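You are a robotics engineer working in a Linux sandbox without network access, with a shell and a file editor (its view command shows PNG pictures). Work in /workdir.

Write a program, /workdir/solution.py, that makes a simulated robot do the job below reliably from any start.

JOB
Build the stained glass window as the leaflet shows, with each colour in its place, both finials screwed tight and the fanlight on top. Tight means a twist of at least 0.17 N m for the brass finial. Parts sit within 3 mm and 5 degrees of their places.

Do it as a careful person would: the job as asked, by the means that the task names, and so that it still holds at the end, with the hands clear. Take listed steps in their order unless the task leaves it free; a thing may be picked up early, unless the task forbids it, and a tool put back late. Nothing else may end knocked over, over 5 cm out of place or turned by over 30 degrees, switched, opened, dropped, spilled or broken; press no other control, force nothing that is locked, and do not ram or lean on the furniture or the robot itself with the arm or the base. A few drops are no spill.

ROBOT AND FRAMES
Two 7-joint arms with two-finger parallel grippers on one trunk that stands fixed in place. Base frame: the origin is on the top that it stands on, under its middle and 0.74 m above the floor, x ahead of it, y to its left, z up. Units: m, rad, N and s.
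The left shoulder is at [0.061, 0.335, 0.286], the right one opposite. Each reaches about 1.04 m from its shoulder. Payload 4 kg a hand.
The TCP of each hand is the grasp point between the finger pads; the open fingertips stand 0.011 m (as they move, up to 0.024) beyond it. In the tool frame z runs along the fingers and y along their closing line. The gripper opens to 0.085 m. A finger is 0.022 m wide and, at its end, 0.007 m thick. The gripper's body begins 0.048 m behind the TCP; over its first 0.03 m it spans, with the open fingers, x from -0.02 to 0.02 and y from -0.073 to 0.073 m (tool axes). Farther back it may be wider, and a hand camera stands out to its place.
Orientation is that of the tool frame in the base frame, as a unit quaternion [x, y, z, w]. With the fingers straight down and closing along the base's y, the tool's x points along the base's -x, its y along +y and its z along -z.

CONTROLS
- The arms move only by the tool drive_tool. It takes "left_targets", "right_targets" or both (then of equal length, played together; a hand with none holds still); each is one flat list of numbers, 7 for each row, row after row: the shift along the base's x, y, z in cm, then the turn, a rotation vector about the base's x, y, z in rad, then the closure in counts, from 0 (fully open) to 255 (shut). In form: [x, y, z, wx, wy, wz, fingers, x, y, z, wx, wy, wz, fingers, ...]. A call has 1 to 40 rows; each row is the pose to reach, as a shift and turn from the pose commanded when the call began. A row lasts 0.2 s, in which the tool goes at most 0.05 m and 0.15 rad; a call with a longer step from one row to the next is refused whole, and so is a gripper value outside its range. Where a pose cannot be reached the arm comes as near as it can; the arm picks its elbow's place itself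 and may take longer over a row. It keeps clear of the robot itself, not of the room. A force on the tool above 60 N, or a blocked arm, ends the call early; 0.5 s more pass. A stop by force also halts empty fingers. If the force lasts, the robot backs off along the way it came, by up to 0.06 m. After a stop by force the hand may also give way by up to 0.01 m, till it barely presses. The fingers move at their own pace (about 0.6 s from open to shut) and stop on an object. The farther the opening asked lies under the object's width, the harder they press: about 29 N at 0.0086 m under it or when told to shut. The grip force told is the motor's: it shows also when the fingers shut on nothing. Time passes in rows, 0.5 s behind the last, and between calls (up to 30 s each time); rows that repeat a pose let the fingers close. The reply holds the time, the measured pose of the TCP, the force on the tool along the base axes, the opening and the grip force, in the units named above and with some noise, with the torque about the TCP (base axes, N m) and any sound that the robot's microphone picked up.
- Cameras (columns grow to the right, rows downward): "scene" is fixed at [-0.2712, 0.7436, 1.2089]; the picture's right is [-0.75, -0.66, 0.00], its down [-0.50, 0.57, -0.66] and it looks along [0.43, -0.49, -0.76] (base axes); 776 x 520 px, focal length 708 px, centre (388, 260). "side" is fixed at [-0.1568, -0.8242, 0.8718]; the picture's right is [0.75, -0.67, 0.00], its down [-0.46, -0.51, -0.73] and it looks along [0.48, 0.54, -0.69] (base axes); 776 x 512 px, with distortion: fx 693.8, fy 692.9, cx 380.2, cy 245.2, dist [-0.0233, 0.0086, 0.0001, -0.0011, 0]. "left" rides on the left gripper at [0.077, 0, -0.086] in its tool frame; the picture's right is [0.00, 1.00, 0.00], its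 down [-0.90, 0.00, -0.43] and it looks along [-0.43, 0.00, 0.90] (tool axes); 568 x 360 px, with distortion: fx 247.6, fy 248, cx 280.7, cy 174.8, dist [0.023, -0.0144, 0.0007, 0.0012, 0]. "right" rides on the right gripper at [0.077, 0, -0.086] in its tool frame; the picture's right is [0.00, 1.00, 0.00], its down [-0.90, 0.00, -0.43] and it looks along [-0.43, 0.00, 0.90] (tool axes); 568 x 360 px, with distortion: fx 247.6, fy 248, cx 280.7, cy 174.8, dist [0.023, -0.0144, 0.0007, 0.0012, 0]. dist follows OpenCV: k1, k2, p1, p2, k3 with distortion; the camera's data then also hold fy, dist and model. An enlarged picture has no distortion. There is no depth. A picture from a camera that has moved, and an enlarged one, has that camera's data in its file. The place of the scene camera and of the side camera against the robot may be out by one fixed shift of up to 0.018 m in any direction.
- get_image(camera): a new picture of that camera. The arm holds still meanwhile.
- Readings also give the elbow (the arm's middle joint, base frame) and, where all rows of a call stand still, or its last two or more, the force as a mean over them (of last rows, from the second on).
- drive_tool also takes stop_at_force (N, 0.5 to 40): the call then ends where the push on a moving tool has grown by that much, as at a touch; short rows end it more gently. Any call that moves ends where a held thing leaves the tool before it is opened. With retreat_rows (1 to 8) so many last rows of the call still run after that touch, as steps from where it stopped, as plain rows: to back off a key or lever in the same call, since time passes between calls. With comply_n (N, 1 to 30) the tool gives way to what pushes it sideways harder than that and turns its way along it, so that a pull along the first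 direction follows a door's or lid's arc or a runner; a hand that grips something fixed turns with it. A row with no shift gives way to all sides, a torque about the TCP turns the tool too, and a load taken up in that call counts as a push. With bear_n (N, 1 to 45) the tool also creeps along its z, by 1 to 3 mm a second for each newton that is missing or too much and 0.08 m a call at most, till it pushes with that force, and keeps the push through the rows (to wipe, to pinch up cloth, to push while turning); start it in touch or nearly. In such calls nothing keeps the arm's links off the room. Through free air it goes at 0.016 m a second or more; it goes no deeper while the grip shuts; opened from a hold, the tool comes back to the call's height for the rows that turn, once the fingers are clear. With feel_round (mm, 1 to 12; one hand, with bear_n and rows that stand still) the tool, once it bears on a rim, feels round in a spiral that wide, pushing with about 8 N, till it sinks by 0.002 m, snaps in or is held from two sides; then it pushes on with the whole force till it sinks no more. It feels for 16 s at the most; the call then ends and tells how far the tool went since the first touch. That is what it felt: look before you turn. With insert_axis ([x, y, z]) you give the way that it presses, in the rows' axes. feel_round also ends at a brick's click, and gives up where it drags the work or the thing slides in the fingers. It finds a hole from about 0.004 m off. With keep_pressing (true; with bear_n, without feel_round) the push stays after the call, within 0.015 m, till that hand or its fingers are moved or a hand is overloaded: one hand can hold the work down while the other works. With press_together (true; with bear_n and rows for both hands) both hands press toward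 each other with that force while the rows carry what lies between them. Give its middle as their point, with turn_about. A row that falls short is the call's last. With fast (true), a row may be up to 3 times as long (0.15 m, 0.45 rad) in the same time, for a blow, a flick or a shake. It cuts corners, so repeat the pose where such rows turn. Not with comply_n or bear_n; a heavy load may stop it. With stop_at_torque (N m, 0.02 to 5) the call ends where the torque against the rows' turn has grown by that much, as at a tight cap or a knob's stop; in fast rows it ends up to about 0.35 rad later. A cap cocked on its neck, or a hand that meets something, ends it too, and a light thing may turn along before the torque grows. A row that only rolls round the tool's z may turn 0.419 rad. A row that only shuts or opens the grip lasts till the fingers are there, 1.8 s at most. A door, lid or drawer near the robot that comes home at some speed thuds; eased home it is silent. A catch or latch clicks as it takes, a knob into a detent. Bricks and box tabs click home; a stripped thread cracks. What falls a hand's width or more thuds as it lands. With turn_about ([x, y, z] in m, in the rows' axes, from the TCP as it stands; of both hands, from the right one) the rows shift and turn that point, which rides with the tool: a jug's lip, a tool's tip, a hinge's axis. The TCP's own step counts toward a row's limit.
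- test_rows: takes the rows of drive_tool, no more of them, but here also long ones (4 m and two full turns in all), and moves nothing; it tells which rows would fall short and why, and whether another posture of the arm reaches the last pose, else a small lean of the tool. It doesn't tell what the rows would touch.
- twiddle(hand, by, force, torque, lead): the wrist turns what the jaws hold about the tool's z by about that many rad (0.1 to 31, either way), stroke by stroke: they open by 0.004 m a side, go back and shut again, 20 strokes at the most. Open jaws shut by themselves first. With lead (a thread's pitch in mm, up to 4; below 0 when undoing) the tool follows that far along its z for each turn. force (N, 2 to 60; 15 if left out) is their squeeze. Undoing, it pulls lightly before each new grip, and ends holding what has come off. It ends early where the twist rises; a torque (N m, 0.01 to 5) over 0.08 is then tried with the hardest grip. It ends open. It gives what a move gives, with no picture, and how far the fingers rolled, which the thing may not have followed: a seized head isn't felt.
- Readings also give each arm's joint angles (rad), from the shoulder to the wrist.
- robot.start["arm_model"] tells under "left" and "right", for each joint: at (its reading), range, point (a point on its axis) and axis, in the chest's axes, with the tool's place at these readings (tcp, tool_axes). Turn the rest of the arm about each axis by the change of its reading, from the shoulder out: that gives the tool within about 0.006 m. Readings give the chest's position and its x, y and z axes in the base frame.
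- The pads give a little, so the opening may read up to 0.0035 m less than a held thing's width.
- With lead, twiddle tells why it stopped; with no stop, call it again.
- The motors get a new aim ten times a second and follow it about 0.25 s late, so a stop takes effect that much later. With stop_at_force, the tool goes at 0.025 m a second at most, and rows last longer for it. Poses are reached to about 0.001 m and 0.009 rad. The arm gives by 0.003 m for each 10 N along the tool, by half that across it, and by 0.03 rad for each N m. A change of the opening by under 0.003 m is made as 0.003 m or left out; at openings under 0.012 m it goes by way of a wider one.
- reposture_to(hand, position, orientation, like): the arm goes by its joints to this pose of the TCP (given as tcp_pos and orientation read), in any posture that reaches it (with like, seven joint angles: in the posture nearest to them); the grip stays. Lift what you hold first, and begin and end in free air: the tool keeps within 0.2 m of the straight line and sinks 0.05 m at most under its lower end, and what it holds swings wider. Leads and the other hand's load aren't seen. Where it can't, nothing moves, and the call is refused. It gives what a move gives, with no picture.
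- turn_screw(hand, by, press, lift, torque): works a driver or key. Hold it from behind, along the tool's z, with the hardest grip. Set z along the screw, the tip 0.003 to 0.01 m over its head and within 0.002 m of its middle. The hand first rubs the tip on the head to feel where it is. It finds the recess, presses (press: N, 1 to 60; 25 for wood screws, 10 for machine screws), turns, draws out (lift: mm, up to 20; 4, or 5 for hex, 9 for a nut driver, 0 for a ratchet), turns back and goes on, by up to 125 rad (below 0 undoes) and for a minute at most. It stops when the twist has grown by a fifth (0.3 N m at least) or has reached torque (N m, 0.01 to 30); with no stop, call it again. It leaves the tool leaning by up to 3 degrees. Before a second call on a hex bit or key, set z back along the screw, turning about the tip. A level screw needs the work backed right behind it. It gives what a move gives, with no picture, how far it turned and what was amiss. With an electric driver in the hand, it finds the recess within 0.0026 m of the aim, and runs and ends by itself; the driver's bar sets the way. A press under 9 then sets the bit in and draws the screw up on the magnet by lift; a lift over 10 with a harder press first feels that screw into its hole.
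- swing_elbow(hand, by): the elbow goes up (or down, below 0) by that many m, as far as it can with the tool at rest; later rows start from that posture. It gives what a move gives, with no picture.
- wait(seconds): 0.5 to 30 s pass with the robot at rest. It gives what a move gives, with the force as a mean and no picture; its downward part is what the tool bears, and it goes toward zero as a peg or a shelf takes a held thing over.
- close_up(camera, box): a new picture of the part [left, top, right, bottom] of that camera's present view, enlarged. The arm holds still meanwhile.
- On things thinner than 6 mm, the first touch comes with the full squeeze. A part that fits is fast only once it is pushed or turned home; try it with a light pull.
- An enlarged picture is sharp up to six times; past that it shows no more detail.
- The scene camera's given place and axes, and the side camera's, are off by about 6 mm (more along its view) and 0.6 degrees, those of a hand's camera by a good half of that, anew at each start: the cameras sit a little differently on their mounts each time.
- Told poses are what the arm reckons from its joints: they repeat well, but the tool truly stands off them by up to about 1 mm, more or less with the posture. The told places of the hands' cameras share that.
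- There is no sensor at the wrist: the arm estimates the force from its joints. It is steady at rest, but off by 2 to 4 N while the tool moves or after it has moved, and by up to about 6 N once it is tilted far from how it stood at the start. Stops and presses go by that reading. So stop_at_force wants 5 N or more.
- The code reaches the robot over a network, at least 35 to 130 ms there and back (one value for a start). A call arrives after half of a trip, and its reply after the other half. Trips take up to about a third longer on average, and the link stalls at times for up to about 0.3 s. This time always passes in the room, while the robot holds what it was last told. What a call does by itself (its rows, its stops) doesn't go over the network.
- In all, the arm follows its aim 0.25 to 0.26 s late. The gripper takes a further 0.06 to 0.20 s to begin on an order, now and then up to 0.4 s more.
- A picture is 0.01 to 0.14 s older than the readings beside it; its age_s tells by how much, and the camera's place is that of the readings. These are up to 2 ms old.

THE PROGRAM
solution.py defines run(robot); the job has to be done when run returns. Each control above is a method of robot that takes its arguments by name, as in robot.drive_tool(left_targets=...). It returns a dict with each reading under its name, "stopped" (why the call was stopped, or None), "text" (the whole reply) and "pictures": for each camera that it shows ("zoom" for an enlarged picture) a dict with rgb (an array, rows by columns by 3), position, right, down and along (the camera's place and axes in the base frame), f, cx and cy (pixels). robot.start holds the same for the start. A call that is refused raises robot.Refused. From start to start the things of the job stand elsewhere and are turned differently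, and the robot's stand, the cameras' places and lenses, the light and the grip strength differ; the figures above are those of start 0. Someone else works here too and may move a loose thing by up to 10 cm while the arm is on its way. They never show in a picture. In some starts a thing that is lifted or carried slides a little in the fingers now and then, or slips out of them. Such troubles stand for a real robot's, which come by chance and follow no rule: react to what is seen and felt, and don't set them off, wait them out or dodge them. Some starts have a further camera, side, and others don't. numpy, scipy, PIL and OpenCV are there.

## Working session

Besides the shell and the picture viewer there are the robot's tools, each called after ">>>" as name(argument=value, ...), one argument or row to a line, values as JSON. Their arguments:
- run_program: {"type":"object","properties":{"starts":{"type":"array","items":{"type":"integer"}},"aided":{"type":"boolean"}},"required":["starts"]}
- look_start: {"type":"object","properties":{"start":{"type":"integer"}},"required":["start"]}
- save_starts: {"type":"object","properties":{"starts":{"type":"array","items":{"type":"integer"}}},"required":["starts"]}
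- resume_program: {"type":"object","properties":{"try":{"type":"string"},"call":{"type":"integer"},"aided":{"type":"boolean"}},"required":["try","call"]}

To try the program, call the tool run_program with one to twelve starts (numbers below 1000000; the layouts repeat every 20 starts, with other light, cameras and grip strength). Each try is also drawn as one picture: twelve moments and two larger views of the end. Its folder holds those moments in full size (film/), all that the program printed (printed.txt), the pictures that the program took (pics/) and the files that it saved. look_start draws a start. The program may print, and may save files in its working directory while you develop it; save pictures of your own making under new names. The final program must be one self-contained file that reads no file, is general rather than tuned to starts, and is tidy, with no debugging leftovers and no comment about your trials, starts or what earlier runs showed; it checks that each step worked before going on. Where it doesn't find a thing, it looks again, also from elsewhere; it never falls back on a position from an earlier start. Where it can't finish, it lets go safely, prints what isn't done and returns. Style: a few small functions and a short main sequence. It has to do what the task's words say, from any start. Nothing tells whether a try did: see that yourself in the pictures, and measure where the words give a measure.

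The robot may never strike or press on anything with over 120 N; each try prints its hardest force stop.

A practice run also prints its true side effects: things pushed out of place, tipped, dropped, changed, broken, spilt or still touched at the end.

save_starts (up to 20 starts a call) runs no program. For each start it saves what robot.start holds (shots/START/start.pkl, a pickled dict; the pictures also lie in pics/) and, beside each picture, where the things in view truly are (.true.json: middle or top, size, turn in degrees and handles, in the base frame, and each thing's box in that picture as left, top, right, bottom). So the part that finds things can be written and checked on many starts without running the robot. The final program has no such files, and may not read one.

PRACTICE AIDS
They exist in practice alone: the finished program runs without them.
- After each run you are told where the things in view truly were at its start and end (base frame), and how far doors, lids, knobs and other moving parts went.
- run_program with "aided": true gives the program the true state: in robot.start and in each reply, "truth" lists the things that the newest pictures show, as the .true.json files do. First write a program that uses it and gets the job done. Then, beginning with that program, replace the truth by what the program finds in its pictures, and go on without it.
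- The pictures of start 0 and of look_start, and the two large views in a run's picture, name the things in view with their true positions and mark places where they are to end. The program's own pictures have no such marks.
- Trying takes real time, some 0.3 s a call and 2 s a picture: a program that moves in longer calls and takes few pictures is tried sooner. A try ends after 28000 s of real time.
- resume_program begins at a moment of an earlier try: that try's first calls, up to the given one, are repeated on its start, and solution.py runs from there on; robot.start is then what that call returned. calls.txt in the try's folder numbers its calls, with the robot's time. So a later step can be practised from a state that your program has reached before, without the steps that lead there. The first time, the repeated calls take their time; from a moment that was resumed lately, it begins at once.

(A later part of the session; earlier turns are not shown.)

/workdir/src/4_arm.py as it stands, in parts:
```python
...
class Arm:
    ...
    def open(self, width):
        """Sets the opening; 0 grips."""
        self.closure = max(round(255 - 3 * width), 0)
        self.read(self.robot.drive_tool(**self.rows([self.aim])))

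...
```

>>> run_program(
  starts=[2,4,6,8,31,29],
)

```text
start 2: the program ran to its end; ended at 1198 s after 881 calls; force stops 0; side effects: none; picture: runs/024_start2/film.png
truly, at the start (base frame, m): orosi window frame middle [0.393, 0.028, 0.103], turned -93.0 degrees; grooved bar middle [0.39, 0.37, 0.102], turned -90.0 degrees; grooved bar middle [0.39, 0.31, 0.102], turned -90.0 degrees; grooved bar middle [0.39, 0.25, 0.102], turned -90.0 degrees; red pane middle [0.405, -0.42, 0.033], turned -90.0 degrees; blue pane middle [0.405, -0.5, 0.033], turned -90.0 degrees; blue pane middle [0.48, -0.5, 0.033], turned -90.0 degrees; red pane middle [0.48, -0.34, 0.033], turned -90.0 degrees; yellow pane middle [0.33, -0.34, 0.033], turned -90.0 degrees; green pane middle [0.255, -0.42, 0.033], turned -90.0 degrees; green pane middle [0.33, -0.42, 0.033], turned -90.0 degrees; yellow pane middle [0.48, -0.42, 0.033], turned -90.0 degrees; blue pane middle [0.405, -0.34, 0.033], turned -90.0 degrees; red pane middle [0.255, -0.34, 0.033], turned -90.0 degrees; red pane middle [0.33, -0.5, 0.033], turned -90.0 degrees; blue pane middle [0.255, -0.5, 0.033], turned -90.0 degrees
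truly, at the end (base frame, m): orosi window frame middle [0.393, 0.028, 0.103], turned -93.0 degrees; grooved bar middle [0.439, 0.024, 0.034], turned -64.0 degrees; grooved bar middle [0.393, 0.029, 0.1], turned -93.0 degrees; grooved bar middle [0.39, -0.032, 0.1], turned -93.0 degrees; red pane middle [0.405, -0.42, 0.033], turned -90.0 degrees; blue pane middle [0.405, -0.5, 0.033], turned -90.0 degrees; blue pane middle [0.48, -0.5, 0.033], turned -90.0 degrees; red pane middle [0.48, -0.34, 0.033], turned -90.0 degrees; yellow pane middle [0.33, -0.34, 0.033], turned -90.0 degrees; green pane middle [0.255, -0.42, 0.033], turned -90.0 degrees; green pane middle [0.33, -0.42, 0.033], turned -90.0 degrees; yellow pane middle [0.48, -0.42, 0.033], turned -90.0 degrees; blue pane middle [0.405, -0.34, 0.033], turned -90.0 degrees; red pane middle [0.255, -0.34, 0.033], turned -90.0 degrees; red pane middle [0.33, -0.5, 0.033], turned -90.0 degrees; blue pane middle [0.255, -0.5, 0.033], turned -90.0 degrees

start 4: the program ran to its end; ended at 1912 s after 1632 calls; force stops 0; side effects: none; picture: runs/024_start4/film.png
truly, at the start (base frame, m): orosi window frame middle [0.391, 0.025, 0.103], turned -89.0 degrees; grooved bar middle [0.39, 0.37, 0.102], turned -90.0 degrees; grooved bar middle [0.39, 0.31, 0.102], turned -90.0 degrees; grooved bar middle [0.39, 0.25, 0.102], turned -90.0 degrees; red pane middle [0.405, -0.42, 0.033], turned -90.0 degrees; blue pane middle [0.405, -0.5, 0.033], turned -90.0 degrees; blue pane middle [0.48, -0.5, 0.033], turned -90.0 degrees; red pane middle [0.48, -0.34, 0.033], turned -90.0 degrees; yellow pane middle [0.33, -0.34, 0.033], turned -90.0 degrees; green pane middle [0.255, -0.42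, 0.033], turned -90.0 degrees; green pane middle [0.33, -0.42, 0.033], turned -90.0 degrees; yellow pane middle [0.48, -0.42, 0.033], turned -90.0 degrees; blue pane middle [0.405, -0.34, 0.033], turned -90.0 degrees; red pane middle [0.255, -0.34, 0.033], turned -90.0 degrees; red pane middle [0.33, -0.5, 0.033], turned -90.0 degrees; blue pane middle [0.254, -0.5, 0.033], turned -90.0 degrees
truly, at the end (base frame, m): orosi window frame middle [0.391, 0.025, 0.103], turned -89.0 degrees; grooved bar middle [0.39, 0.086, 0.1], turned -89.0 degrees; grooved bar middle [0.391, 0.025, 0.1], turned -89.0 degrees; grooved bar middle [0.392, -0.036, 0.1], turned -89.0 degrees; red pane middle [0.389, 0.117, 0.055], turned -89.0 degrees; blue pane middle [0.392, -0.006, 0.055], turned -89.0 degrees; blue pane middle [0.39, 0.055, 0.055], turned -89.0 degrees; red pane middle [0.391, 0.055, 0.155], turned -178.0 degrees; yellow pane middle [0.394, -0.067, 0.105], turned -89.0 degrees; green pane middle [0.391, 0.055, 0.105], turned -89.0 degrees; green pane middle [0.392, -0.006, 0.105], turned -89.0 degrees; yellow pane middle [0.39, 0.116, 0.105], turned -89.0 degrees; blue pane middle [0.407, -0.34, 0.033], turned -90.0 degrees; red pane middle [0.391, -0.006, 0.155], turned -89.0 degrees; red pane middle [0.393, -0.067, 0.055], turned -89.0 degrees; blue pane middle [0.394, -0.067, 0.155], turned -89.0 degrees

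start 6: the program ran to its end; ended at 3111 s after 2671 calls; force stops 0; side effects: or rail is still touched; picture: runs/024_start6/film.png
truly, at the start (base frame, m): orosi window frame middle [0.38, 0.02, 0.103], turned -90.0 degrees; grooved bar middle [0.39, 0.37, 0.102], turned -90.0 degrees; grooved bar middle [0.39, 0.31, 0.102], turned -90.0 degrees; grooved bar middle [0.39, 0.25, 0.102], turned -90.0 degrees; red pane middle [0.405, -0.42, 0.033], turned -90.0 degrees; blue pane middle [0.405, -0.5, 0.033], turned -90.0 degrees; blue pane middle [0.48, -0.5, 0.033], turned -90.0 degrees; red pane middle [0.48, -0.34, 0.033], turned -90.0 degrees; yellow pane middle [0.33, -0.34, 0.033], turned -90.0 degrees; green pane middle [0.255, -0.42, 0.033], turned -90.0 degrees; green pane middle [0.33, -0.42, 0.033], turned -90.0 degrees; yellow pane middle [0.48, -0.42, 0.033], turned -90.0 degrees; blue pane middle [0.405, -0.34, 0.033], turned -90.0 degrees; red pane middle [0.255, -0.34, 0.033], turned -90.0 degrees; red pane middle [0.33, -0.5, 0.033], turned -90.0 degrees; blue pane middle [0.255, -0.5, 0.033], turned -90.0 degrees
truly, at the end (base frame, m): orosi window frame middle [0.38, 0.02, 0.103], turned -90.0 degrees; grooved bar middle [0.38, -0.041, 0.1], turned -90.0 degrees; grooved bar middle [0.38, 0.02, 0.1], turned -90.0 degrees; grooved bar middle [0.38, 0.081, 0.1], turned 90.0 degrees; red pane middle [0.38, 0.112, 0.055], turned -90.0 degrees; blue pane middle [0.38, 0.05, 0.055], turned 90.0 degrees; blue pane middle [0.38, -0.011, 0.055], turned -90.0 degrees; red pane middle [0.38, 0.05, 0.155], turned -90.0 degrees; yellow pane middle [0.38, -0.072, 0.105], turned -90.0 degrees; green pane middle [0.38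, 0.05, 0.105], turned -90.0 degrees; green pane middle [0.38, -0.011, 0.105], turned -90.0 degrees; yellow pane middle [0.38, 0.111, 0.105], turned -90.0 degrees; blue pane middle [0.404, -0.34, 0.033], turned -90.0 degrees; red pane middle [0.38, -0.011, 0.155], turned -90.0 degrees; red pane middle [0.38, -0.072, 0.055], turned -90.0 degrees; blue pane middle [0.38, -0.072, 0.155], turned -90.0 degrees

start 8: the program ran to its end; ended at 1399 s after 1156 calls; force stops 0; side effects: none; picture: runs/024_start8/film.png
truly, at the start (base frame, m): orosi window frame middle [0.391, 0.026, 0.103], turned -91.0 degrees; grooved bar middle [0.39, 0.37, 0.102], turned -90.0 degrees; grooved bar middle [0.39, 0.31, 0.102], turned -90.0 degrees; grooved bar middle [0.39, 0.25, 0.102], turned -90.0 degrees; red pane middle [0.405, -0.42, 0.033], turned -90.0 degrees; blue pane middle [0.405, -0.5, 0.033], turned -90.0 degrees; blue pane middle [0.48, -0.5, 0.033], turned -90.0 degrees; red pane middle [0.48, -0.34, 0.033], turned -90.0 degrees; yellow pane middle [0.33, -0.34, 0.033], turned -90.0 degrees; green pane middle [0.255, -0.42, 0.033], turned -90.0 degrees; green pane middle [0.33, -0.42, 0.033], turned -90.0 degrees; yellow pane middle [0.48, -0.42, 0.033], turned -90.0 degrees; blue pane middle [0.405, -0.34, 0.033], turned -90.0 degrees; red pane middle [0.255, -0.34, 0.033], turned -90.0 degrees; red pane middle [0.33, -0.5, 0.033], turned -90.0 degrees; blue pane middle [0.254, -0.5, 0.033], turned -90.0 degrees
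truly, at the end (base frame, m):

start 31: the program ran to its end; ended at 1018 s after 774 calls; force stops 0; side effects: none; picture: runs/024_start31/film.png
truly, at the start (base frame, m): orosi window frame middle [0.387, 0.02, 0.103], turned -89.0 degrees; grooved bar middle [0.39, 0.37, 0.102], turned -90.0 degrees; grooved bar middle [0.39, 0.31, 0.102], turned -90.0 degrees; grooved bar middle [0.39, 0.25, 0.102], turned -90.0 degrees; red pane middle [0.405, -0.42, 0.033], turned -90.0 degrees; blue pane middle [0.405, -0.5, 0.033], turned -90.0 degrees; blue pane middle [0.48, -0.5, 0.033], turned -90.0 degrees; red pane middle [0.48, -0.34, 0.033], turned -90.0 degrees; yellow pane middle [0.33, -0.34, 0.033], turned -90.0 degrees; green pane middle [0.255, -0.42, 0.033], turned -90.0 degrees; green pane middle [0.33, -0.42, 0.033], turned -90.0 degrees; yellow pane middle [0.48, -0.42, 0.033], turned -90.0 degrees; blue pane middle [0.405, -0.34, 0.033], turned -90.0 degrees; red pane middle [0.255, -0.34, 0.033], turned -90.0 degrees; red pane middle [0.33, -0.5, 0.033], turned -90.0 degrees; blue pane middle [0.254, -0.5, 0.033], turned -90.0 degrees
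truly, at the end (base frame, m): orosi window frame middle [0.387, 0.02, 0.103], turned -89.0 degrees; grooved bar middle [0.387, 0.02, 0.1], turned -90.0 degrees; grooved bar middle [0.386, 0.081, 0.1], turned -90.0 degrees; grooved bar middle [0.387, -0.041, 0.1], turned -90.0 degrees; red pane middle [0.405, -0.42, 0.033], turned -90.0 degrees; blue pane middle [0.405, -0.5, 0.033], turned -90.0 degrees; blue pane middle [0.48, -0.5, 0.033], turned -90.0 degrees; red pane middle [0.309, -0.075, 0.003], turned -92.0 degrees; yellow pane middle [0.33, -0.34, 0.033], turned -90.0 degrees; green pane middle [0.255, -0.42, 0.033], turned -90.0 degrees; green pane middle [0.33, -0.42, 0.033], turned -90.0 degrees; yellow pane middle [0.48, -0.42, 0.033], turned -90.0 degrees; blue pane middle [0.405, -0.34, 0.033], turned -90.0 degrees; red pane middle [0.255, -0.34, 0.033], turned -90.0 degrees; red pane middle [0.388, -0.071, 0.055], turned -89.0 degrees; blue pane middle [0.387, -0.011, 0.055], turned -90.0 degrees

start 29: the program ran to its end; ended at 2013 s after 2274 calls; force stops 0; side effects: none; picture: runs/024_start29/film.png
truly, at the start (base frame, m): orosi window frame middle [0.38, 0.02, 0.103], turned -90.0 degrees; grooved bar middle [0.39, 0.37, 0.102], turned -90.0 degrees; grooved bar middle [0.39, 0.31, 0.102], turned -90.0 degrees; grooved bar middle [0.39, 0.25, 0.102], turned -90.0 degrees; red pane middle [0.405, -0.42, 0.033], turned -90.0 degrees; blue pane middle [0.405, -0.5, 0.033], turned -90.0 degrees; blue pane middle [0.48, -0.5, 0.033], turned -90.0 degrees; red pane middle [0.48, -0.34, 0.033], turned -90.0 degrees; yellow pane middle [0.33, -0.34, 0.033], turned -90.0 degrees; green pane middle [0.255, -0.42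, 0.033], turned -90.0 degrees; green pane middle [0.33, -0.42, 0.033], turned -90.0 degrees; yellow pane middle [0.48, -0.42, 0.033], turned -90.0 degrees; blue pane middle [0.405, -0.34, 0.033], turned -90.0 degrees; red pane middle [0.255, -0.34, 0.033], turned -90.0 degrees; red pane middle [0.33, -0.5, 0.033], turned -90.0 degrees; blue pane middle [0.255, -0.5, 0.033], turned -90.0 degrees
truly, at the end (base frame, m): orosi window frame middle [0.38, 0.02, 0.103], turned -90.0 degrees; grooved bar middle [0.38, 0.02, 0.099], turned -90.0 degrees; grooved bar middle [0.38, 0.081, 0.099], turned -90.0 degrees; grooved bar middle [0.38, -0.041, 0.099], turned -90.0 degrees; red pane middle [0.38, 0.112, 0.055], turned -90.0 degrees; blue pane middle [0.38, -0.072, 0.155], turned -90.0 degrees; blue pane middle [0.38, 0.05, 0.055], turned -90.0 degrees; red pane middle [0.381, -0.011, 0.155], turned -90.0 degrees; yellow pane middle [0.38, -0.072, 0.105], turned -90.0 degrees; green pane middle [0.38, 0.05, 0.105], turned -90.0 degrees; green pane middle [0.38, -0.011, 0.105], turned -90.0 degrees; yellow pane middle [0.381, 0.111, 0.105], turned -90.0 degrees; blue pane middle [0.381, 0.111, 0.155], turned -90.0 degrees; red pane middle [0.381, 0.05, 0.155], turned -90.0 degrees; red pane middle [0.381, -0.072, 0.055], turned -89.0 degrees; blue pane middle [0.38, -0.011, 0.055], turned -89.0 degrees
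```

```bash
cd /workdir && ./sm 024 3 | cut -c1-210
```

```text
024_start2 t=1198 snd-0.25 ba ! ! snd0.61 ba1 ! ! ! ! ! ! ! ! ! ! ! ! real 1599 MB 245 cpu 346
      #143 t=223 pick left bar [390. 370. 102.] build approach [ 0. 0. -1.] cam [-0.02 -1. -0. ] goal [393. 29. 6.]
      #149 t=231 picked w=18.1 off plan [0. 0.18 0.15]
      #155 t=238 DROPPING bar
   !! dropped on purpose
   !! the bar slipped out of the fingers
      #253 t=372 in [ 0.11 1.08 -0.59]
      #259 t=376 filled q 0.91
      #259 t=376 ==== place bar [60.5 6. ]
   !! no bar is found within reach
      #323 t=452 finial [283. 37. 12.] up [ 0.55 0.84 -0.01] 0.74
      #323 t=452 bar [440. 24. 33.] up [ 0.88 0.44 -0.16] 0.89
      #323 t=452 ==== place bar [60.5 6. ]
   !! no bar is found within reach
   !! ENOUGH
024_start4 t=1912 s5 snd2.86 ba ! ! s5 snd3.17 ba ba:hand over snd0.37 ba ! ! pa pa pa pa pa pa pa pa pa pa pa:hand over pa ! ! raX ra3 ! ! ! ! ! ! ! ! ! ! ! real 2496 MB 280 cpu 351
      #143 t=215 pick left bar [392. 370. 103.] build approach [ 0. 0. -1.] cam [-0. -1. -0.] goal [391. 24. 6.]
      #149 t=222 picked w=18.0 off plan [0. 0.22 0.31]
      #155 t=229 DROPPING bar
   !! dropped on purpose
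   !! the bar slipped out of the fingers
      #416 t=517 pick right red pane [ 480. -340. 32.] build approach [-0. -0. -1.] cam [-0. -1. 0.] goal [393. -66. 80.]
      #422 t=525 picked w=5.9 off plan [0. 1.01 0.4 ]
      #426 t=530 DROPPING pane
   !! dropped on purpose
      #427 t=532 drive_tool ['heard: thud']
   !! the red pane slipped out of the fingers
      #971 t=1144 drive_tool ['heard: thud']
   !! the rail slipped out of the fingers
      #1132 t=1340 drive_tool ['heard: thud']
   !! the fanlight slipped out of the fingers
      #1198 t=1410 finial [320. 349. 20.] up [-0.2 0.97 -0.15] 0.8
      #1198 t=1410 finial [203. 73. 13.] up [-0.55 -0.83 -0.12] 0.83
      #1198 t=1410 ==== place fanlight [ 0. 194.]
   !! no fanlight is found within reach
      #1260 t=1485 finial [203. 72. 13.] up [-0.53 -0.84 -0.07] 0.86
      #1260 t=1485 fanlight [323. 36. 20.] up [ 0.94 -0.03 0.35] 0.86
      #1260 t=1485 ==== place fanlight [ 0. 194.]
   !! no fanlight is found within reach
   !! ENOUGH
024_start6 t=3110 snd-0.08 ba ! ! snd-0.43 ba ba:hand over snd-1.18 ba ! ! pa pa pa pa pa pa pa pa pa pa pa:hand over pa ! ! raX raX raX ! raX raX raX ! raX raX raX ! raX raX raX ! raX raX raX ! raX raX raX ! r
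      #142 t=219 pick left bar [390. 250. 103.] build approach [-0. 0. -1.] cam [ 0.05 -1. -0. ] goal [380. 20. 6.]
      #148 t=227 picked w=18.0 off plan [-0. -1.18 0.19]
      #154 t=233 DROPPING bar
   !! dropped on purpose
   !! the bar slipped out of the fingers
      #366 t=483 pick right red pane [ 481. -341. 33.] build approach [ 0. -0.01 -1. ] cam [ 0. -1. 0.01] goal [382. -71. 80.]
      #372 t=493 picked w=6.1 off plan [ 0. 1.15 -0.01]
      #376 t=496 DROPPING pane
   !! dropped on purpose
      #377 t=498 drive_tool ['heard: thud']
   !! the red pane slipped out of the fingers
      #989 t=1183 drive_tool ['heard: thud']
   !! the rail slipped out of the fingers
      #1128 t=1357 NOT IN [-0.15 0.85 56.36]
      #1131 t=1359 held q 0.73 moved [-0.02 0. -1.47 0. -0. 0. ]
      #1154 t=1387 NOT IN [ 0.25 -0.37 56.27]
   !! the rail does not go in
      #1298 t=1553 NOT IN [ 0.74 0.75 56.59]
      #1301 t=1554 held q 0.73 moved [-0.03 -0.01 -1.03 0. -0. 0. ]
      #1324 t=1582 NOT IN [ 0.13 -0.82 56.24]
   !! the rail does not go in
   !! ENOUGH
024_start8 t=1399 snd1.4 ba ! ! snd-0.01 ba ba:hand over snd7.3 ba ! ! pa pa ! ! ! ! ! ! ! ! ! ! ! ! real 1811 MB 264 cpu 317
      #142 t=217 pick left bar [389. 310. 102.] build approach [ 0. 0. -1.] cam [-0.01 -1. -0. ] goal [392. 27. 6.]
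      #148 t=225 picked w=18.1 off plan [-0. -0.15 0.47]
      #153 t=229 DROPPING bar
   !! dropped on purpose
   !! the bar slipped out of the fingers
      #415 t=499 pick right red pane [ 480. -340. 33.] build approach [-0. -0.01 -1. ] cam [-0.01 -1. 0.01] goal [390. -64. 80.]
      #421 t=507 picked w=6.1 off plan [ 0. 0.82 -0.13]
      #425 t=511 DROPPING pane
   !! dropped on purpose
      #426 t=514 drive_tool ['heard: thud']
   !! the red pane slipped out of the fingers
      #594 t=724 drive_tool ['heard: thud']
   !! the rail slipped out of the fingers
      #660 t=794 finial [263. 357. 21.] up [-0.1 0.99 -0.05] 0.87
      #660 t=794 rail [314. 38. 12.] up [0.02 0. 1. ] 0.78
      #660 t=794 ==== place rail [ 0. 180.]
   !! no rail is found within reach
      #722 t=876 finial [263. 357. 20.] up [-0.13 0.99 -0.08] 0.88
      #722 t=876 rail [314. 38. 12.] up [-0.01 -0. 1. ] 0.8
      #722 t=876 ==== place rail [ 0. 180.]
   !! no rail is found within reach
   !! ENOUGH
024_start29 t=2004 s10 snd9.21 ba s8 snd6.74 ba snd0.11 ba2 pa pa pa pa pa pa pa s4 pa pa pa pa s6 pa ra1 fi:set down fi:set down ! fi:set down fi:set down fi:set down fi:set down fi:set down fi:set down ! fi:s
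      #743 t=845 swing_elbow ['left hand out of reach, approached as far as the arm can: row 1']
      #751 t=851 inspected finial q 0.89 moved [-3.6 -1. 0.2] turned 2 180 up [-0. 1. 0.04] pics 114 116
      #752 t=851 pick left finial [507. 100. 13.] set down approach [-0.02 -0.79 -0.61] cam [-0.01 -0.61 0.79] goal [510. 80. -0.]
   !! fingers blocked
      #1765 t=1239 inspected finial q 0.92 moved [-0.7 -0.2 -0.1] turned 1 0 up [-0. 1. 0.01] pics 132 134
      #1868 t=1239 pick left finial [510. 99. 12.] set down approach [-0. 0.35 -0.94] cam [ 0. -0.94 -0.35] goal [510. 80. 12.]
      #1876 t=1283 drive_tool stopped in row 2 (left hand): the held thing left the tool; the comman []
   !! the finial slipped out of the fingers
024_start31 t=1009 snd-0.94 ba ! ! s10 snd8.43 ba snd0.57 ba ! ! pa pa ! ! ra:hand over s5 ra ! ! snd-1.35 fa BUILT real 1430 MB 274 cpu 258
      #142 t=214 pick left bar [390. 311. 102.] build approach [-0. 0.01 -1. ] cam [ 0.02 -1. -0.01] goal [387. 20. 6.]
      #148 t=222 picked w=17.9 off plan [-0. -0.56 0.04]
      #154 t=228 DROPPING bar
   !! dropped on purpose
   !! the bar slipped out of the fingers
      #305 t=409 pick right red pane [ 480. -340. 32.] build approach [ 0. 0. -1.] cam [-0.01 -1. -0. ] goal [387. -70. 80.]
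      #311 t=417 picked w=6.0 off plan [0. 0.17 0.58]
      #315 t=420 DROPPING pane
   !! dropped on purpose
      #316 t=421 drive_tool ['heard: thud']
   !! the red pane slipped out of the fingers
      #494 t=632 drive_tool ['heard: thud']
   !! the rail slipped out of the fingers
      #666 t=892 drive_tool ['heard: thud']
   !! the fanlight slipped out of the fingers
```

```bash
cd /workdir && ./sm 024_start29 0 | head -1; sed -n '/==== place finial/,$p' runs/024_start29/printed.txt | grep -v "^$\|unreachable\|frame q\|twiddle" | cut -c1-190 | head -120
```

```text
024_start29 t=2004 s10 snd9.21 ba s8 snd6.74 ba snd0.11 ba2 pa pa pa pa pa pa pa s4 pa pa pa pa s6 pa ra1 fi:set down fi:set down ! fi:set down fi:set down fi:set down fi:set down fi:set down fi:set down ! fi:set down fi:set down fi1 fi:set down fi:set down s4 fi snd-1.12 fa BUILT real 3088 MB 256 cpu 484
#708 t=806 ==== place finial [-125.  194.]
#719 t=814 inspected finial q 0.96 moved [-0.1  1.8 -0.1] turned 2 1 up [-0.29  0.96 -0.04]  pics 111 113
#720 t=814 pick left finial [282.  93.  12.] set down approach [ 0.01 -0.05 -1.  ] cam [ 0.26 -0.96  0.05] goal [510.  80.  12.]
#725 t=821     drive_tool stopped in row 1 (left hand): the force on the tool changed by as much []
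#728 t=824 picked w=24.9 off plan [0.   1.73 0.4 ]
#728 t=824 set down finial [510.02  79.68  11.94 -90.     0.     0.  ]
#734 t=834     drive_tool stopped in row 2 (left hand): the force on the tool changed by as much []
#737 t=838 ==== place finial [-125.  194.]
#743 t=845     posture swing_elbow left [-1.01  0.57 -1.04  1.95 -0.37  0.94  1.84] [171.1 524.8 642. ] -> [-0.59  0.38 -0.39  1.96 -0.7   1.13  2.18] [184.9 420.  677. ] tcp moved [-0.2 -0.
#743 t=845     swing_elbow  ['left hand out of reach, approached as far as the arm can: row 1']
#751 t=851 inspected finial q 0.89 moved [-3.6 -1.   0.2] turned 2 180 up [-0.    1.    0.04]  pics 114 116
#752 t=851 pick left finial [507. 100.  13.] set down approach [-0.02 -0.79 -0.61] cam [-0.01 -0.61  0.79] goal [510.  80.  -0.]
#756 t=856     drive_tool stopped in row 1 (left hand): the force on the tool changed by as much []
fingers blocked
#757 t=856 ==== place finial [-125.  194.]
#861 t=888 inspected finial q 0.97 moved [-0.1  0.2 -0.3] turned 4 0 up [-0.01  1.   -0.03]  pics 117 119
#910 t=888 pick left finial [507. 100.  12.] set down approach [ 0.   -0.03 -1.  ] cam [ 0.01 -1.    0.03] goal [510.  80.  12.]
#915 t=909     drive_tool stopped in row 1 (left hand): the force on the tool changed by as much []
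#918 t=912 picked w=24.1 off plan [-0.    0.62 -0.25]
#918 t=912 set down finial [510.02  79.68  11.94 -90.     0.     0.  ]
#921 t=916     drive_tool stopped in row 2 (left hand): the force on the tool changed by as much []
#924 t=920 ==== place finial [-125.  194.]
#983 t=940 inspected finial q 0.95 moved [-1.   1.  -0.2] turned 1 1 up [0.01 1.   0.  ]  pics 120 122
#1032 t=940 pick left finial [509. 101.  12.] set down approach [ 0.  0. -1.] cam [-0.01 -1.   -0.  ] goal [510.  80.  12.]
#1037 t=961     drive_tool stopped in row 1 (left hand): the force on the tool changed by as much []
#1040 t=964 picked w=24.1 off plan [0.   1.1  0.21]
#1040 t=964 set down finial [510.02  79.68  11.94 -90.     0.     0.  ]
#1043 t=967     drive_tool stopped in row 2 (left hand): the force on the tool changed by as much []
#1046 t=970 ==== place finial [-125.  194.]
#1138 t=1002 inspected finial q 0.83 moved [-0.9 -0.5  0. ] turned 2 180 up [ 0.    1.   -0.04]  pics 123 125
#1220 t=1002 pick left finial [509.  99.  12.] set down approach [-0.   -0.38 -0.93] cam [-0.   -0.93  0.38] goal [510.  80.  12.]
#1225 t=1034     drive_tool stopped in row 1 (left hand): the force on the tool changed by as much []
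#1228 t=1036 picked w=24.1 off plan [0.   1.05 0.77]
#1228 t=1036 set down finial [510.02  79.68  11.94 -90.     0.     0.  ]
#1231 t=1041     drive_tool stopped in row 2 (left hand): the force on the tool changed by as much []
#1234 t=1044 ==== place finial [-125.  194.]
#1326 t=1074 inspected finial q 0.85 moved [-1.1  0.8 -0.1] turned 5 1 up [-0.02  1.   -0.09]  pics 126 128
#1408 t=1074 pick left finial [508. 100.  13.] set down approach [ 0.01 -0.43 -0.91] cam [ 0.02 -0.9   0.43] goal [510.  80.  12.]
#1413 t=1107     drive_tool stopped in row 1 (left hand): the force on the tool changed by as much []
#1416 t=1110 picked w=24.4 off plan [0.   1.51 0.37]
#1416 t=1110 set down finial [510.02  79.68  11.94 -90.     0.     0.  ]
#1419 t=1113     drive_tool stopped in row 2 (left hand): the force on the tool changed by as much []
#1422 t=1116 ==== place finial [-125.  194.]
#1535 t=1153 inspected finial q 0.94 moved [-1.5  1.2 -0.3] turned 2 0 up [-0.01  1.   -0.03]  pics 129 131
#1638 t=1153 pick left finial [508. 100.  12.] set down approach [-0.    0.31 -0.95] cam [ 0.01 -0.95 -0.31] goal [510.  80.  12.]
#1643 t=1190     drive_tool stopped in row 1 (left hand): the force on the tool changed by as much []
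#1646 t=1193 picked w=24.1 off plan [-0.    0.94  0.14]
#1646 t=1193 set down finial [510.02  79.68  11.94 -90.     0.     0.  ]
#1649 t=1196     drive_tool stopped in row 2 (left hand): the force on the tool changed by as much []
#1652 t=1200 ==== place finial [-125.  194.]
#1765 t=1239 inspected finial q 0.92 moved [-0.7 -0.2 -0.1] turned 1 0 up [-0.    1.    0.01]  pics 132 134
#1868 t=1239 pick left finial [510.  99.  12.] set down approach [-0.    0.35 -0.94] cam [ 0.   -0.94 -0.35] goal [510.  80.  12.]
#1873 t=1280     drive_tool stopped in row 1 (left hand): the force on the tool changed by as much []
#1876 t=1283     drive_tool stopped in row 2 (left hand): the held thing left the tool; the comman []
the finial slipped out of the fingers
#1880 t=1289     drive_tool  ['left hand out of reach, approached as far as the arm can: row 10 (row 10: joint 6 at its end (1 is at the shoulder); short by 0.017 m and 0.0 rad)']
#1940 t=1350 survey: frame [379.11  19.68   0.12] leaflet [ 528.82 -415.09    0.66] 3 loose of 3 pic 152
#1940 t=1350      fanlight [492. 315.  52.] up [ 0.02 -0.    1.  ] 0.91 
#1940 t=1350      finial [246. 365.  22.] up [-0.08 -0.13  0.99] 0.77 
#1940 t=1350      finial [495. 135.  14.] up [ 0.72 -0.21 -0.66] 0.86 
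#1940 t=1350 ==== place finial [-125.  194.]
#1947 t=1376     posture swing_elbow left [ 0.6   0.85 -0.56  2.19  0.78  1.15 -0.26] [322.9 157.1 566. ] -> [ 0.88  0.76 -0.17  2.2   0.58  0.96  0.  ] [249. 112. 592.] tcp moved [ 0.7 -0.7
#1947 t=1376     swing_elbow  ['left hand out of reach, approached as far as the arm can: row 1']
#1954 t=1378 inspected finial q 0.91 moved [ 1.5  1.6 -2.1] turned 79 3 up [-0.46 -0.89  0.04]  pics 153 155
#1968 t=1393 inspected finial q 0.96 moved [-0.1 -2.   1. ] turned 3 0 up [-0.46 -0.89 -0.02]  pics 153 158
#1969 t=1393 pick left finial [247. 365.  21.] set down approach [-0.15 -0.28 -0.95] cam [ 0.45  0.84 -0.32] goal [509. -10.  12.]
#1974 t=1401     drive_tool stopped in row 1 (left hand): the force on the tool changed by as much []
#1977 t=1404 picked w=24.1 off plan [-0.    0.4  -0.85]
#1977 t=1404 set down finial [509.18 -10.05  12.1  -90.     0.     0.  ]
#1985 t=1418     drive_tool stopped in row 2 (left hand): the force on the tool changed by as much []
#1988 t=1421 ==== place finial [-125.  194.]
#1993 t=1425     posture swing_elbow left [ 0.05  0.86 -0.58  1.5   0.22  0.74  1.  ] [376.3 319.  564. ] -> [ 0.18  0.81 -0.34  1.5  -0.06  0.74  1.21] [358. 282. 579.] tcp moved [ 0.2  1. 
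#1993 t=1425     swing_elbow  ['left hand out of reach, approached as far as the arm can: row 1']
#1995 t=1430     posture swing_elbow left [-0.5   1.22 -0.86  1.49 -0.26  0.7   1.86] [403.1 524.  434.2] -> [-0.05  1.01  0.    1.51 -1.15  1.11  2.44] [414.8 351.9 510.9] tcp moved [-0.1  
#1995 t=1430     swing_elbow  ['left hand out of reach, approached as far as the arm can: row 1']
#2002 t=1432 inspected finial q 0.89 moved [-1.6  0.6  1.4] turned 13 4 up [0.07 0.98 0.21]  pics 159 161
#2013 t=1440 inspected finial q 0.84 moved [-0.1  0.1 -0.1] turned 1 0 up [0.07 0.97 0.22]  pics 159 164
#2014 t=1440 pick left finial [507.  10.  14.] set down approach [ 0.04 -0.65 -0.76] cam [ 0.04 -0.76  0.65] goal [509.  80.   0.]
#2019 t=1448     drive_tool stopped in row 1 (left hand): the force on the tool changed by as much []
#2022 t=1451 picked w=24.9 off plan [ 0.    0.34 -0.34]
#2022 t=1451 set down finial [508.99  79.95   0.1    0.     0.     0.  ]
#2026 t=1457     posture swing_elbow left [ 1.1   1.14  0.78  1.13 -0.19  1.41  1.06] [240.   -9.8 455.9] -> [0.9  1.05 0.29 1.12 0.21 1.41 0.79] [292.1  46.  493. ] tcp moved [0.4 0.7 0.4]
#2026 t=1457     swing_elbow  ['left hand out of reach, approached as far as the arm can: row 1']
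#2027 t=1459     drive_tool stopped in row 2 (left hand): the force on the tool changed by as much []
#2030 t=1462 ==== place finial [-125.  194.]
#2041 t=1467 inspected finial q 0.89 moved [-1.8 -2.6 -1.6] turned 1 5 up [-0.   -0.02  1.  ]  pics 165 167
#2042 t=1467 pick left finial [507.  78.  20.] build approach [ 0.    0.02 -1.  ] cam [-0.09 -1.   -0.02] goal [ 380. -105.  194.]
#2048 t=1476 picked w=24.1 off plan [ 0.    0.22 -0.55]
#2053 t=1481    held q 0.82 moved [-0.29  0.63 -1.64  1.21  0.01  0.  ] 
#2056 t=1485     drive_tool stopped in row 1 (left hand): the force on the tool changed by as much []
#2059 t=1489     drive_tool stopped in row 1 (left hand): the force on the tool changed by as much []
#2059 t=1489    in [0.19 1.29 4.84]
#2062 t=1671    screwed True
#2068 t=1675    filled q 0.72 
#2068 t=1675 ==== place finial [125. 194.]
#2130 t=1694     posture swing_elbow left [ 0.33  0.8  -0.66  1.13  0.25  1.51  1.91] [347.1 240.1 580.9] -> [ 0.47  0.74 -0.34  1.14  0.04  1.49  2.06] [315.1 208.  598.1] tcp moved [-0.3 -
#2130 t=1694     swing_elbow  ['left hand out of reach, approached as far as the arm can: row 1']
#2138 t=1698 inspected finial q 1.0 moved [ 1.2  1.6 -0.8] turned 3 179 up [ 0.76 -0.2  -0.62]  pics 170 172
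#2149 t=1705 inspected finial q 1.01 moved [-0.1 -0.3 -0.2] turned 1 1 up [ 0.77 -0.21 -0.61]  pics 170 175
#2150 t=1705 pick left finial [496. 136.  13.] set down approach [-0.66 -0.03 -0.75] cam [-0.75 -0.04  0.66] goal [510.  81.  12.]
#2155 t=1713     drive_tool stopped in row 1 (left hand): the force on the tool changed by as much []
#2158 t=1716 picked w=26.3 off plan [0.   1.57 1.32]
#2158 t=1716 set down finial [509.76  80.71  12.18 -90.     0.     0.  ]
#2162 t=1723     drive_tool stopped in row 2 (left hand): the force on the tool changed by as much []
#2165 t=1726 ==== place finial [125. 194.]
#2178 t=1736 inspected finial q 0.84 moved [ 0.8 -0.8  1.4] turned 18 13 up [0.24 0.95 0.19]  pics 176 178
#2179 t=1736 pick left finial [512. 100.  13.] set down approach [-0.08 -0.66 -0.75] cam [-0.09 -0.74  0.67] goal [510.  81.   0.]
#2184 t=1743     drive_tool stopped in row 1 (left hand): the force on the tool changed by as much []
#2187 t=1746 picked w=25.2 off plan [0.   1.61 0.07]
#2187 t=1746 set down finial [509.76  80.71   0.18   0.     0.     0.  ]
#2191 t=1752     posture swing_elbow left [ 1.11  1.15  0.81  1.13 -0.21  1.41  1.08] [237.7 -13.  453.9] -> [0.81 1.04 0.09 1.1  0.36 1.44 0.69] [315.   69.9 496.1] tcp moved [-0.1  0.6 -0.
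#2191 t=1752     swing_elbow  ['left hand out of reach, approached as far as the arm can: row 1']
#2192 t=1754     drive_tool stopped in row 2 (left hand): the force on the tool changed by as much []
#2195 t=1758 ==== place finial [125. 194.]
#2206 t=1762 inspected finial q 0.93 moved [-1.3 -2.8 -0.6] turned 1 1 up [-0.01  0.01  1.  ]  pics 179 181
#2207 t=1762 pick left finial [509.  79.  20.] build approach [ 0.   -0.01 -1.  ] cam [ 0.   -1.    0.01] goal [380. 145. 194.]
#2213 t=1770 picked w=24.1 off plan [ 0.    0.73 -1.01]
#2218 t=1775    held q 0.8 moved [-0.26  0.81 -4.22  1.55  0.02  0.01] 
#2221 t=1780     drive_tool stopped in row 1 (left hand): the force on the tool changed by as much []
#2221 t=1780    in [-0.1   0.56  4.97]
```

```bash
cd /workdir && grep -n "" runs/024_start29/calls.txt | sed -n '1,3p;750,760p' | cut -c1-260; ./py see.py 024_start29 114 115 116 117 118 119 cols=3 k=1 kind=finial >/dev/null 2>&1; cat see.py
```

```text
1:1 0.8 s drive_tool
2:2 1.7 s drive_tool
3:3 6.7 s reposture_to
750:750 851.1 s drive_tool
751:751 851.2 s get_image
752:752 852.2 s test_rows
753:753 853.0 s drive_tool
754:754 853.0 s test_rows
755:755 854.0 s drive_tool
756:756 855.6 s drive_tool
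757:757 856.5 s drive_tool
758:758 856.7 s test_rows
759:759 856.9 s test_rows
760:760 857.1 s test_rows
# see.py RUN idx... [k=2] [cols=2] [kind=rail]
import sys
from dev import *
opt=dict(a.split('=') for a in sys.argv[2:] if '=' in a)
V,A=runviews(sys.argv[1]); ims=[]
for a in sys.argv[2:]:
    if '=' in a: continue
    v=V[int(a)]; w=next((u for u in V[int(a):] if 'after' in u.entry),v)
    P=scene_of(w if opt.get('when','after')=='after' else v,opt.get('when','after'))
    P=[p for p in P if p.kind!='leaflet']
    crop=None
    if 'kind' in opt:
        c=[p for p in P if p.kind==opt['kind']]; crop=min(c,key=lambda p:norm(p.middle-v.tool[:3,3]))
    ims.append(overlay(v,P if opt.get('draw','1')=='1' else [],k=float(opt.get('k',1.5)),crop=crop,text=f'{a} {v.tag} {v.arm.name}'))
sheet(ims,int(opt.get('cols',2)))
```

View /workdir/tmp/a.png

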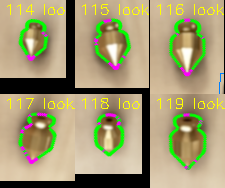

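```bash
cd /workdir && for f in runs/0*/printed.txt; do python3 - $f <<'EOF'
import sys,re
L=[l.rstrip() for l in open(sys.argv[1]) if l.strip()]
for i,l in enumerate(L):
    if ('slipped out' in l or 'left the tool' in l) and not any('on purpose' in k for k in L[max(0,i-4):i+1]):
        if 'slipped out' in l and 'left the tool' in L[i-1]: continue
        print(sys.argv[1].split('/')[1]); 
        for k in L[max(0,i-3):i+2]: print('    ',re.sub(' +',' ',k)[:150])
EOF
done 2>/dev/null | head -120
```

```text
007_start0
     move right t 256.3 p [ 0.3289 -0.422 0.0678] err mm [-1.1 -2. -2.2] rot [-0.003 0.011 -0.003] F [-0.6 0.4 2.4] T [0.11, -0.12, 0.05] w 0.0248 0.2 q [-
     move right t 257.5 p [ 0.329 -0.4219 0.0679] err mm [-1. -1.9 -2.1] rot [-0.003 0.011 -0.003] F [-0.6 0.4 2.5] T [0.12, -0.13, 0.05] w 0.006 27.6 q [-
     move right t 258.5 p [ 0.3284 -0.4214 0.088 ] err mm [-1.6 -1.4 -2. ] rot [-0.003 0.011 -0.003] F [-0.3 1. -0.6] T [0.04, -0.03, -0.11] w 0.006 28.1 q
     move right t 259.9 p [ 0.3292 -0.4216 0.2488] err mm [ -0.8 -1.6 -41.2] rot [-0.006 0.008 -0.003] F [ 0.2 0.2 -0.3] T [0.09, 0.02, -0.08] w 0.0 23.5 q
      >> stopped in row 5 (right hand): the held thing left the tool; the commanded pose is now the measured one
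007_start0
     move right t 257.5 p [ 0.329 -0.4219 0.0679] err mm [-1. -1.9 -2.1] rot [-0.003 0.011 -0.003] F [-0.6 0.4 2.5] T [0.12, -0.13, 0.05] w 0.006 27.6 q [-
     move right t 258.5 p [ 0.3284 -0.4214 0.088 ] err mm [-1.6 -1.4 -2. ] rot [-0.003 0.011 -0.003] F [-0.3 1. -0.6] T [0.04, -0.03, -0.11] w 0.006 28.1 q
     move right t 259.9 p [ 0.3292 -0.4216 0.2488] err mm [ -0.8 -1.6 -41.2] rot [-0.006 0.008 -0.003] F [ 0.2 0.2 -0.3] T [0.09, 0.02, -0.08] w 0.0 23.5 q
      >> stopped in row 5 (right hand): the held thing left the tool; the commanded pose is now the measured one
     move right t 262.8 p [ 0.3906 -0.0013 0.2897] err mm [-0.1 0.7 -0.3] rot [-0.001 0.001 0.001] F [ 0.3 0.1 -0.5] T [0.05, 0.1, -0.06] w 0.0 23.6 q [-1.
008_start0
     by left t 91.9 p [0.3902 0.3693 0.2008] err mm [ 0.2 -0.7 0.8] rot [-0.006 0.003 0. ] F [ 1.3 -0.5 -1.3] w 0.018 29.0
     move left t 95.3 p [0.3908 0.1226 0.3889] err mm [ 1.000e-01 1.548e+02 -1.100e+00] rot [ 0.007 0.004 -0.003] F [ 1.3 -1. -1. ] w 0.0 20.8
      >> heard: thud
      >> stopped in row 7 (left hand): the held thing left the tool; the commanded pose is now the measured one
     settle 4 left t 100.4 p [ 0.3911 -0.0319 0.1973] err mm [0.4 0.3 0.3] rot [0. 0. 0.] F [ 0.8 -1.5 0.1] w 0.0 20.7
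011_start0
     lift 73.3 [([0.0, 0.0, -66.0], -90.0, 0, 0.018), ([-0.0, 1.0, -36.0], -90.0, 89, 0.006)]
     up 75.2 [([-1.0, 0.0, -66.0], -90.0, 0, 0.018), ([-0.0, 1.0, -35.0], -90.0, 89, 0.006)]
     out 77.2 [([-1.0, 0.0, -66.0], -90.0, 0, 0.018), ([-1.0, -1.0, -35.0], -90.0, 89, 0.006)]
     back 78.9 [([-0.0, -34.0, -296.0], -90.0, 3, 0.0), ([0.0, 1.0, -35.0], -90.0, 90, 0.006)] stopped in row 7 (left hand): the held thing left the tool; 
     over 80.9 [([1.0, -54.0, -106.0], -90.0, 3, 0.0), ([0.0, 0.0, -35.0], -90.0, 90, 0.006)]
011_start3
     GRIP 71.5 [([0.0, 1.0, -66.0], -90.0, 0, 0.0179), ([-0.0, -1.0, -34.0], -90.0, 89, 0.0061)]
     lift 72.4 [([1.0, -1.0, -79.0], -90.0, 0, 0.0179), ([-1.0, -1.0, -34.0], -90.0, 89, 0.0061)]
     up 74.2 [([-0.0, -1.0, -79.0], -90.0, 0, 0.0179), ([-0.0, -1.0, -35.0], -90.0, 90, 0.0061)]
     out 75.4 [([0.0, 35.0, -296.0], -90.0, 3, 0.0), ([0.0, -1.0, -35.0], -90.0, 89, 0.0061)] stopped in row 4 (left hand): the held thing left the tool; t
     back 78.1 [([0.0, -34.0, -296.0], -90.0, 3, 0.0), ([-1.0, -1.0, -35.0], -90.0, 90, 0.0061)]
011_start9
     hover 94.5 [([1.0, -1.0, -146.0], -90.0, 0, 0.0422), ([0.0, 1.0, -85.0], -90.0, 90, 0.0248)]
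     down 95.7 [([-1.0, -0.0, -66.0], -90.0, 0, 0.0422), ([1.0, -0.0, -35.0], -90.0, 90, 0.0248)]
     GRIP 97.1 [([-0.0, -0.0, -66.0], -90.0, 0, 0.0181), ([1.0, -0.0, -35.0], -90.0, 91, 0.0059)]
     lift 98.4 [([0.0, 0.0, -67.0], -90.0, 0, 0.0181), ([-4.0, 2.0, -66.0], -90.0, 99, 0.0)] stopped in row 1 (right hand): the held thing left the tool; t
     up 99.2 [([0.0, -0.0, -66.0], -90.0, 0, 0.0181), ([-4.0, 2.0, -92.0], -90.0, 99, 0.0)] stopped in row 1 (right hand): the held thing left the tool; th
011_start9
     down 95.7 [([-1.0, -0.0, -66.0], -90.0, 0, 0.0422), ([1.0, -0.0, -35.0], -90.0, 90, 0.0248)]
     GRIP 97.1 [([-0.0, -0.0, -66.0], -90.0, 0, 0.0181), ([1.0, -0.0, -35.0], -90.0, 91, 0.0059)]
     lift 98.4 [([0.0, 0.0, -67.0], -90.0, 0, 0.0181), ([-4.0, 2.0, -66.0], -90.0, 99, 0.0)] stopped in row 1 (right hand): the held thing left the tool; t
     up 99.2 [([0.0, -0.0, -66.0], -90.0, 0, 0.0181), ([-4.0, 2.0, -92.0], -90.0, 99, 0.0)] stopped in row 1 (right hand): the held thing left the tool; th
     out 101.2 [([-0.0, 39.0, -49.0], -90.0, 49, 0.0181), ([0.0, -168.0, -92.0], -90.0, 90, 0.0)]
021_start11
     #832 t=1190 pick left finial [201. 343. 11.] set down approach [-0.32 0. -0.95] cam [ 0.95 -0.01 -0.32] goal [517. 82. 12.]
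     #838 t=1202 picked w=25.3 off plan [0. 0.22 0.81]
     #838 t=1202 set down finial [516.72 82.07 12.07 -90. 0. 0. ]
     #841 t=1207 drive_tool stopped in row 7 (left hand): the held thing left the tool; the comman ['heard: thud']
     the finial slipped out of the fingers
024_start29
     #1867 t=1239 unreachable: left hand would fall short: row 19, 20, 21, 22, 23, 24, 25, 26, 27, 28 (row 19: joint 7 at its end (1 is at th
     #1868 t=1239 pick left finial [510. 99. 12.] set down approach [-0. 0.35 -0.94] cam [ 0. -0.94 -0.35] goal [510. 80. 12.]
     #1873 t=1280 drive_tool stopped in row 1 (left hand): the force on the tool changed by as much []
     #1876 t=1283 drive_tool stopped in row 2 (left hand): the held thing left the tool; the comman []
     the finial slipped out of the fingers
```

```bash
cd /workdir && sed -n '/#989 /,/#1130 /p' runs/024_start6/printed.txt | grep -v "unreachable" | cut -c1-170 | awk '!/force on the tool/ || n++<2' | head -40; sed -n '/#971 /,/==== place fanlight/p' runs/024_start4/printed.txt | grep -v "unreachable\|force on the tool" | cut -c1-170 | head -30
```

```text
#989 t=1183     drive_tool  ['heard: thud']
the rail slipped out of the fingers
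#1055 t=1254 sits in survey rail False 0.1
#1055 t=1254 survey: frame [380.19  19.58   0.17] leaflet [ 531.74 -411.48   -0.91] 5 loose of 4 pic 175
#1055 t=1254      fanlight [495. 310.  52.] up [-0. -0.  1.] 0.94 
#1055 t=1254      finial [231. 353.  20.] up [-0.9  -0.43 -0.1 ] 0.96 
#1055 t=1254      finial [277.  75.  13.] up [ 0.75  0.67 -0.05] 0.65 
#1055 t=1254      rail [222.  18.  21.] up [ 0.06 -0.01  1.  ] 0.67 
#1055 t=1254 ==== place rail [  0. 180.]
#1069 t=1295 inspected rail q 0.77 moved [-0.5  1.   0.5] turned 6 6 up [ 0.17 -0.    0.99]  pics 176 178
#1070 t=1295 pick left rail [222.  19.  21.] build approach [ 0.  0. -1.] cam [-0.01 -1.   -0.  ] goal [380.  20. 181.]
#1076 t=1304 picked w=24.1 off plan [-0.   -0.41  0.04]
#1079 t=1305    frame q 0.84 moved [-0.15  0.07  0.01 -0.04] pic 179
#1079 t=1305    held q 0.84 moved [ 0.03 -0.01 -0.95  0.   -0.    0.01] 
#1082 t=1311     drive_tool stopped in row 2 (left hand): the force on the tool changed by as much []
#1085 t=1314     drive_tool stopped in row 2 (left hand): the force on the tool changed by as much []
#1102 t=1332    NOT IN [ 0.23 -0.24 56.15]
#1105 t=1333    frame q 0.81 moved [-0.23  0.08  0.01 -0.01] pic 180
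#1105 t=1333    held q 0.83 moved [-0.08  0.04  0.92 -0.   -0.    0.  ] 
#1128 t=1357    NOT IN [-0.15  0.85 56.36]
#1131 t=1359    frame q 0.84 moved [ 0.07  0.1   0.02 -0.  ] pic 181
#1131 t=1359    held q 0.73 moved [-0.02  0.   -1.47  0.   -0.    0.  ] 
#1154 t=1387    NOT IN [ 0.25 -0.37 56.27]
the rail does not go in
#1156 t=1389 set down rail [222.52  19.39   9.28  -0.     0.16  -0.4 ]
#1225 t=1463 sits in survey rail False 0.03
#1225 t=1463 survey: frame [380.41  19.56   0.21] leaflet [ 531.74 -411.48   -0.91] 5 loose of 4 pic 199
#1225 t=1463      fanlight [495. 310.  52.] up [0. 0. 1.] 0.91 
#1225 t=1463      finial [231. 353.  19.] up [-0.89 -0.45 -0.12] 0.95 
#1225 t=1463      finial [277.  74.  13.] up [ 0.77  0.61 -0.19] 0.73 
#1225 t=1463      rail [224.  19.  18.] up [0.1  0.01 1.  ] 0.68 
#1225 t=1463 ==== place rail [  0. 180.]
#1239 t=1489 inspected rail q 0.79 moved [-0.7  0.8  3.7] turned 4 4 up [ 0.16 -0.    0.99]  pics 200 202
#1240 t=1489 pick left rail [223.  19.  21.] build approach [-0. -0. -1.] cam [-0.01 -1.    0.  ] goal [380.  20. 181.]
#1246 t=1497 picked w=24.1 off plan [-0.  -0.1 -0. ]
#1249 t=1499    frame q 0.84 moved [-0.5   0.1   0.02 -0.07] pic 203
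#1249 t=1499    held q 0.82 moved [-0.    0.   -0.08  0.    0.    0.  ] 
#1272 t=1525    NOT IN [ 0.52  0.71 55.66]
#1275 t=1527    frame q 0.89 moved [ 0.06  0.05  0.01 -0.02] pic 204
#1275 t=1527    held q 0.87 moved [ 0.01  0.    0.84  0.   -0.    0.01] 
#971 t=1144     drive_tool  ['heard: thud']
the rail slipped out of the fingers
#1037 t=1215 sits in survey rail False 0.15
#1037 t=1215 survey: frame [391.4   24.88   1.29] leaflet [ 528.01 -404.93    1.06] 5 loose of 4 pic 172
#1037 t=1215      fanlight [497. 309.  50.] up [ 0. -0.  1.] 0.93 
#1037 t=1215      finial [319. 349.  20.] up [-0.24  0.96 -0.16] 0.81 
#1037 t=1215      rail [261.  20.  13.] up [ 0.06 -0.01  1.  ] 0.88 
#1037 t=1215      finial [203.  73.  13.] up [-0.52 -0.85 -0.1 ] 0.84 
#1037 t=1215 ==== place rail [  0. 180.]
#1045 t=1255     posture swing_elbow left [ 0.55  0.67 -0.73  1.52  0.48  1.14  0.4 ] [285.  200.1 616.9] -> [ 0.9   0.56 -0.13  1.54  0.08  1.05  0.73] [202.1 160.1 643.
#1045 t=1255     swing_elbow  ['left hand out of reach, approached as far as the arm can: row 1']
#1052 t=1260 inspected rail q 0.81 moved [ 0.4 -0.3  1. ] turned 11 11 up [-0.12  0.03  0.99]  pics 173 175
#1053 t=1260 pick left rail [262.  20.  14.] build approach [-0.   -0.01 -1.  ] cam [-0.21 -0.98  0.01] goal [391.  25. 180.]
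#1059 t=1269 picked w=24.0 off plan [ 0.    0.07 -0.1 ]
#1062 t=1271    frame q 0.84 moved [ 0.57 -0.06 -0.01 -0.06] pic 176
#1062 t=1271    held q 0.92 moved [ 1.59  0.53  0.59 -0.   -0.   -0.  ] 
#1085 t=1296    NOT IN [-0.47  0.05 56.27]
#1088 t=1298    frame q 0.88 moved [ 0.03 -0.06 -0.01  0.  ] pic 177
#1088 t=1298    held q 0.91 moved [ 0.3   0.08 -0.7  -0.   -0.   -0.  ] 
#1100 t=1312    in [ 1.75 -0.18  1.88]
#1106 t=1317    frame q 0.88 moved [ 0.03 -0.    0.    0.01] pic 178
#1106 t=1317    filled q 0.93 
#1106 t=1317 ==== place fanlight [  0. 194.]
```

```bash
cd /workdir && ./py see.py 024_start6 176 178 179 181 cols=2 k=1.4 >/dev/null 2>&1
```

```text
(no output)
```

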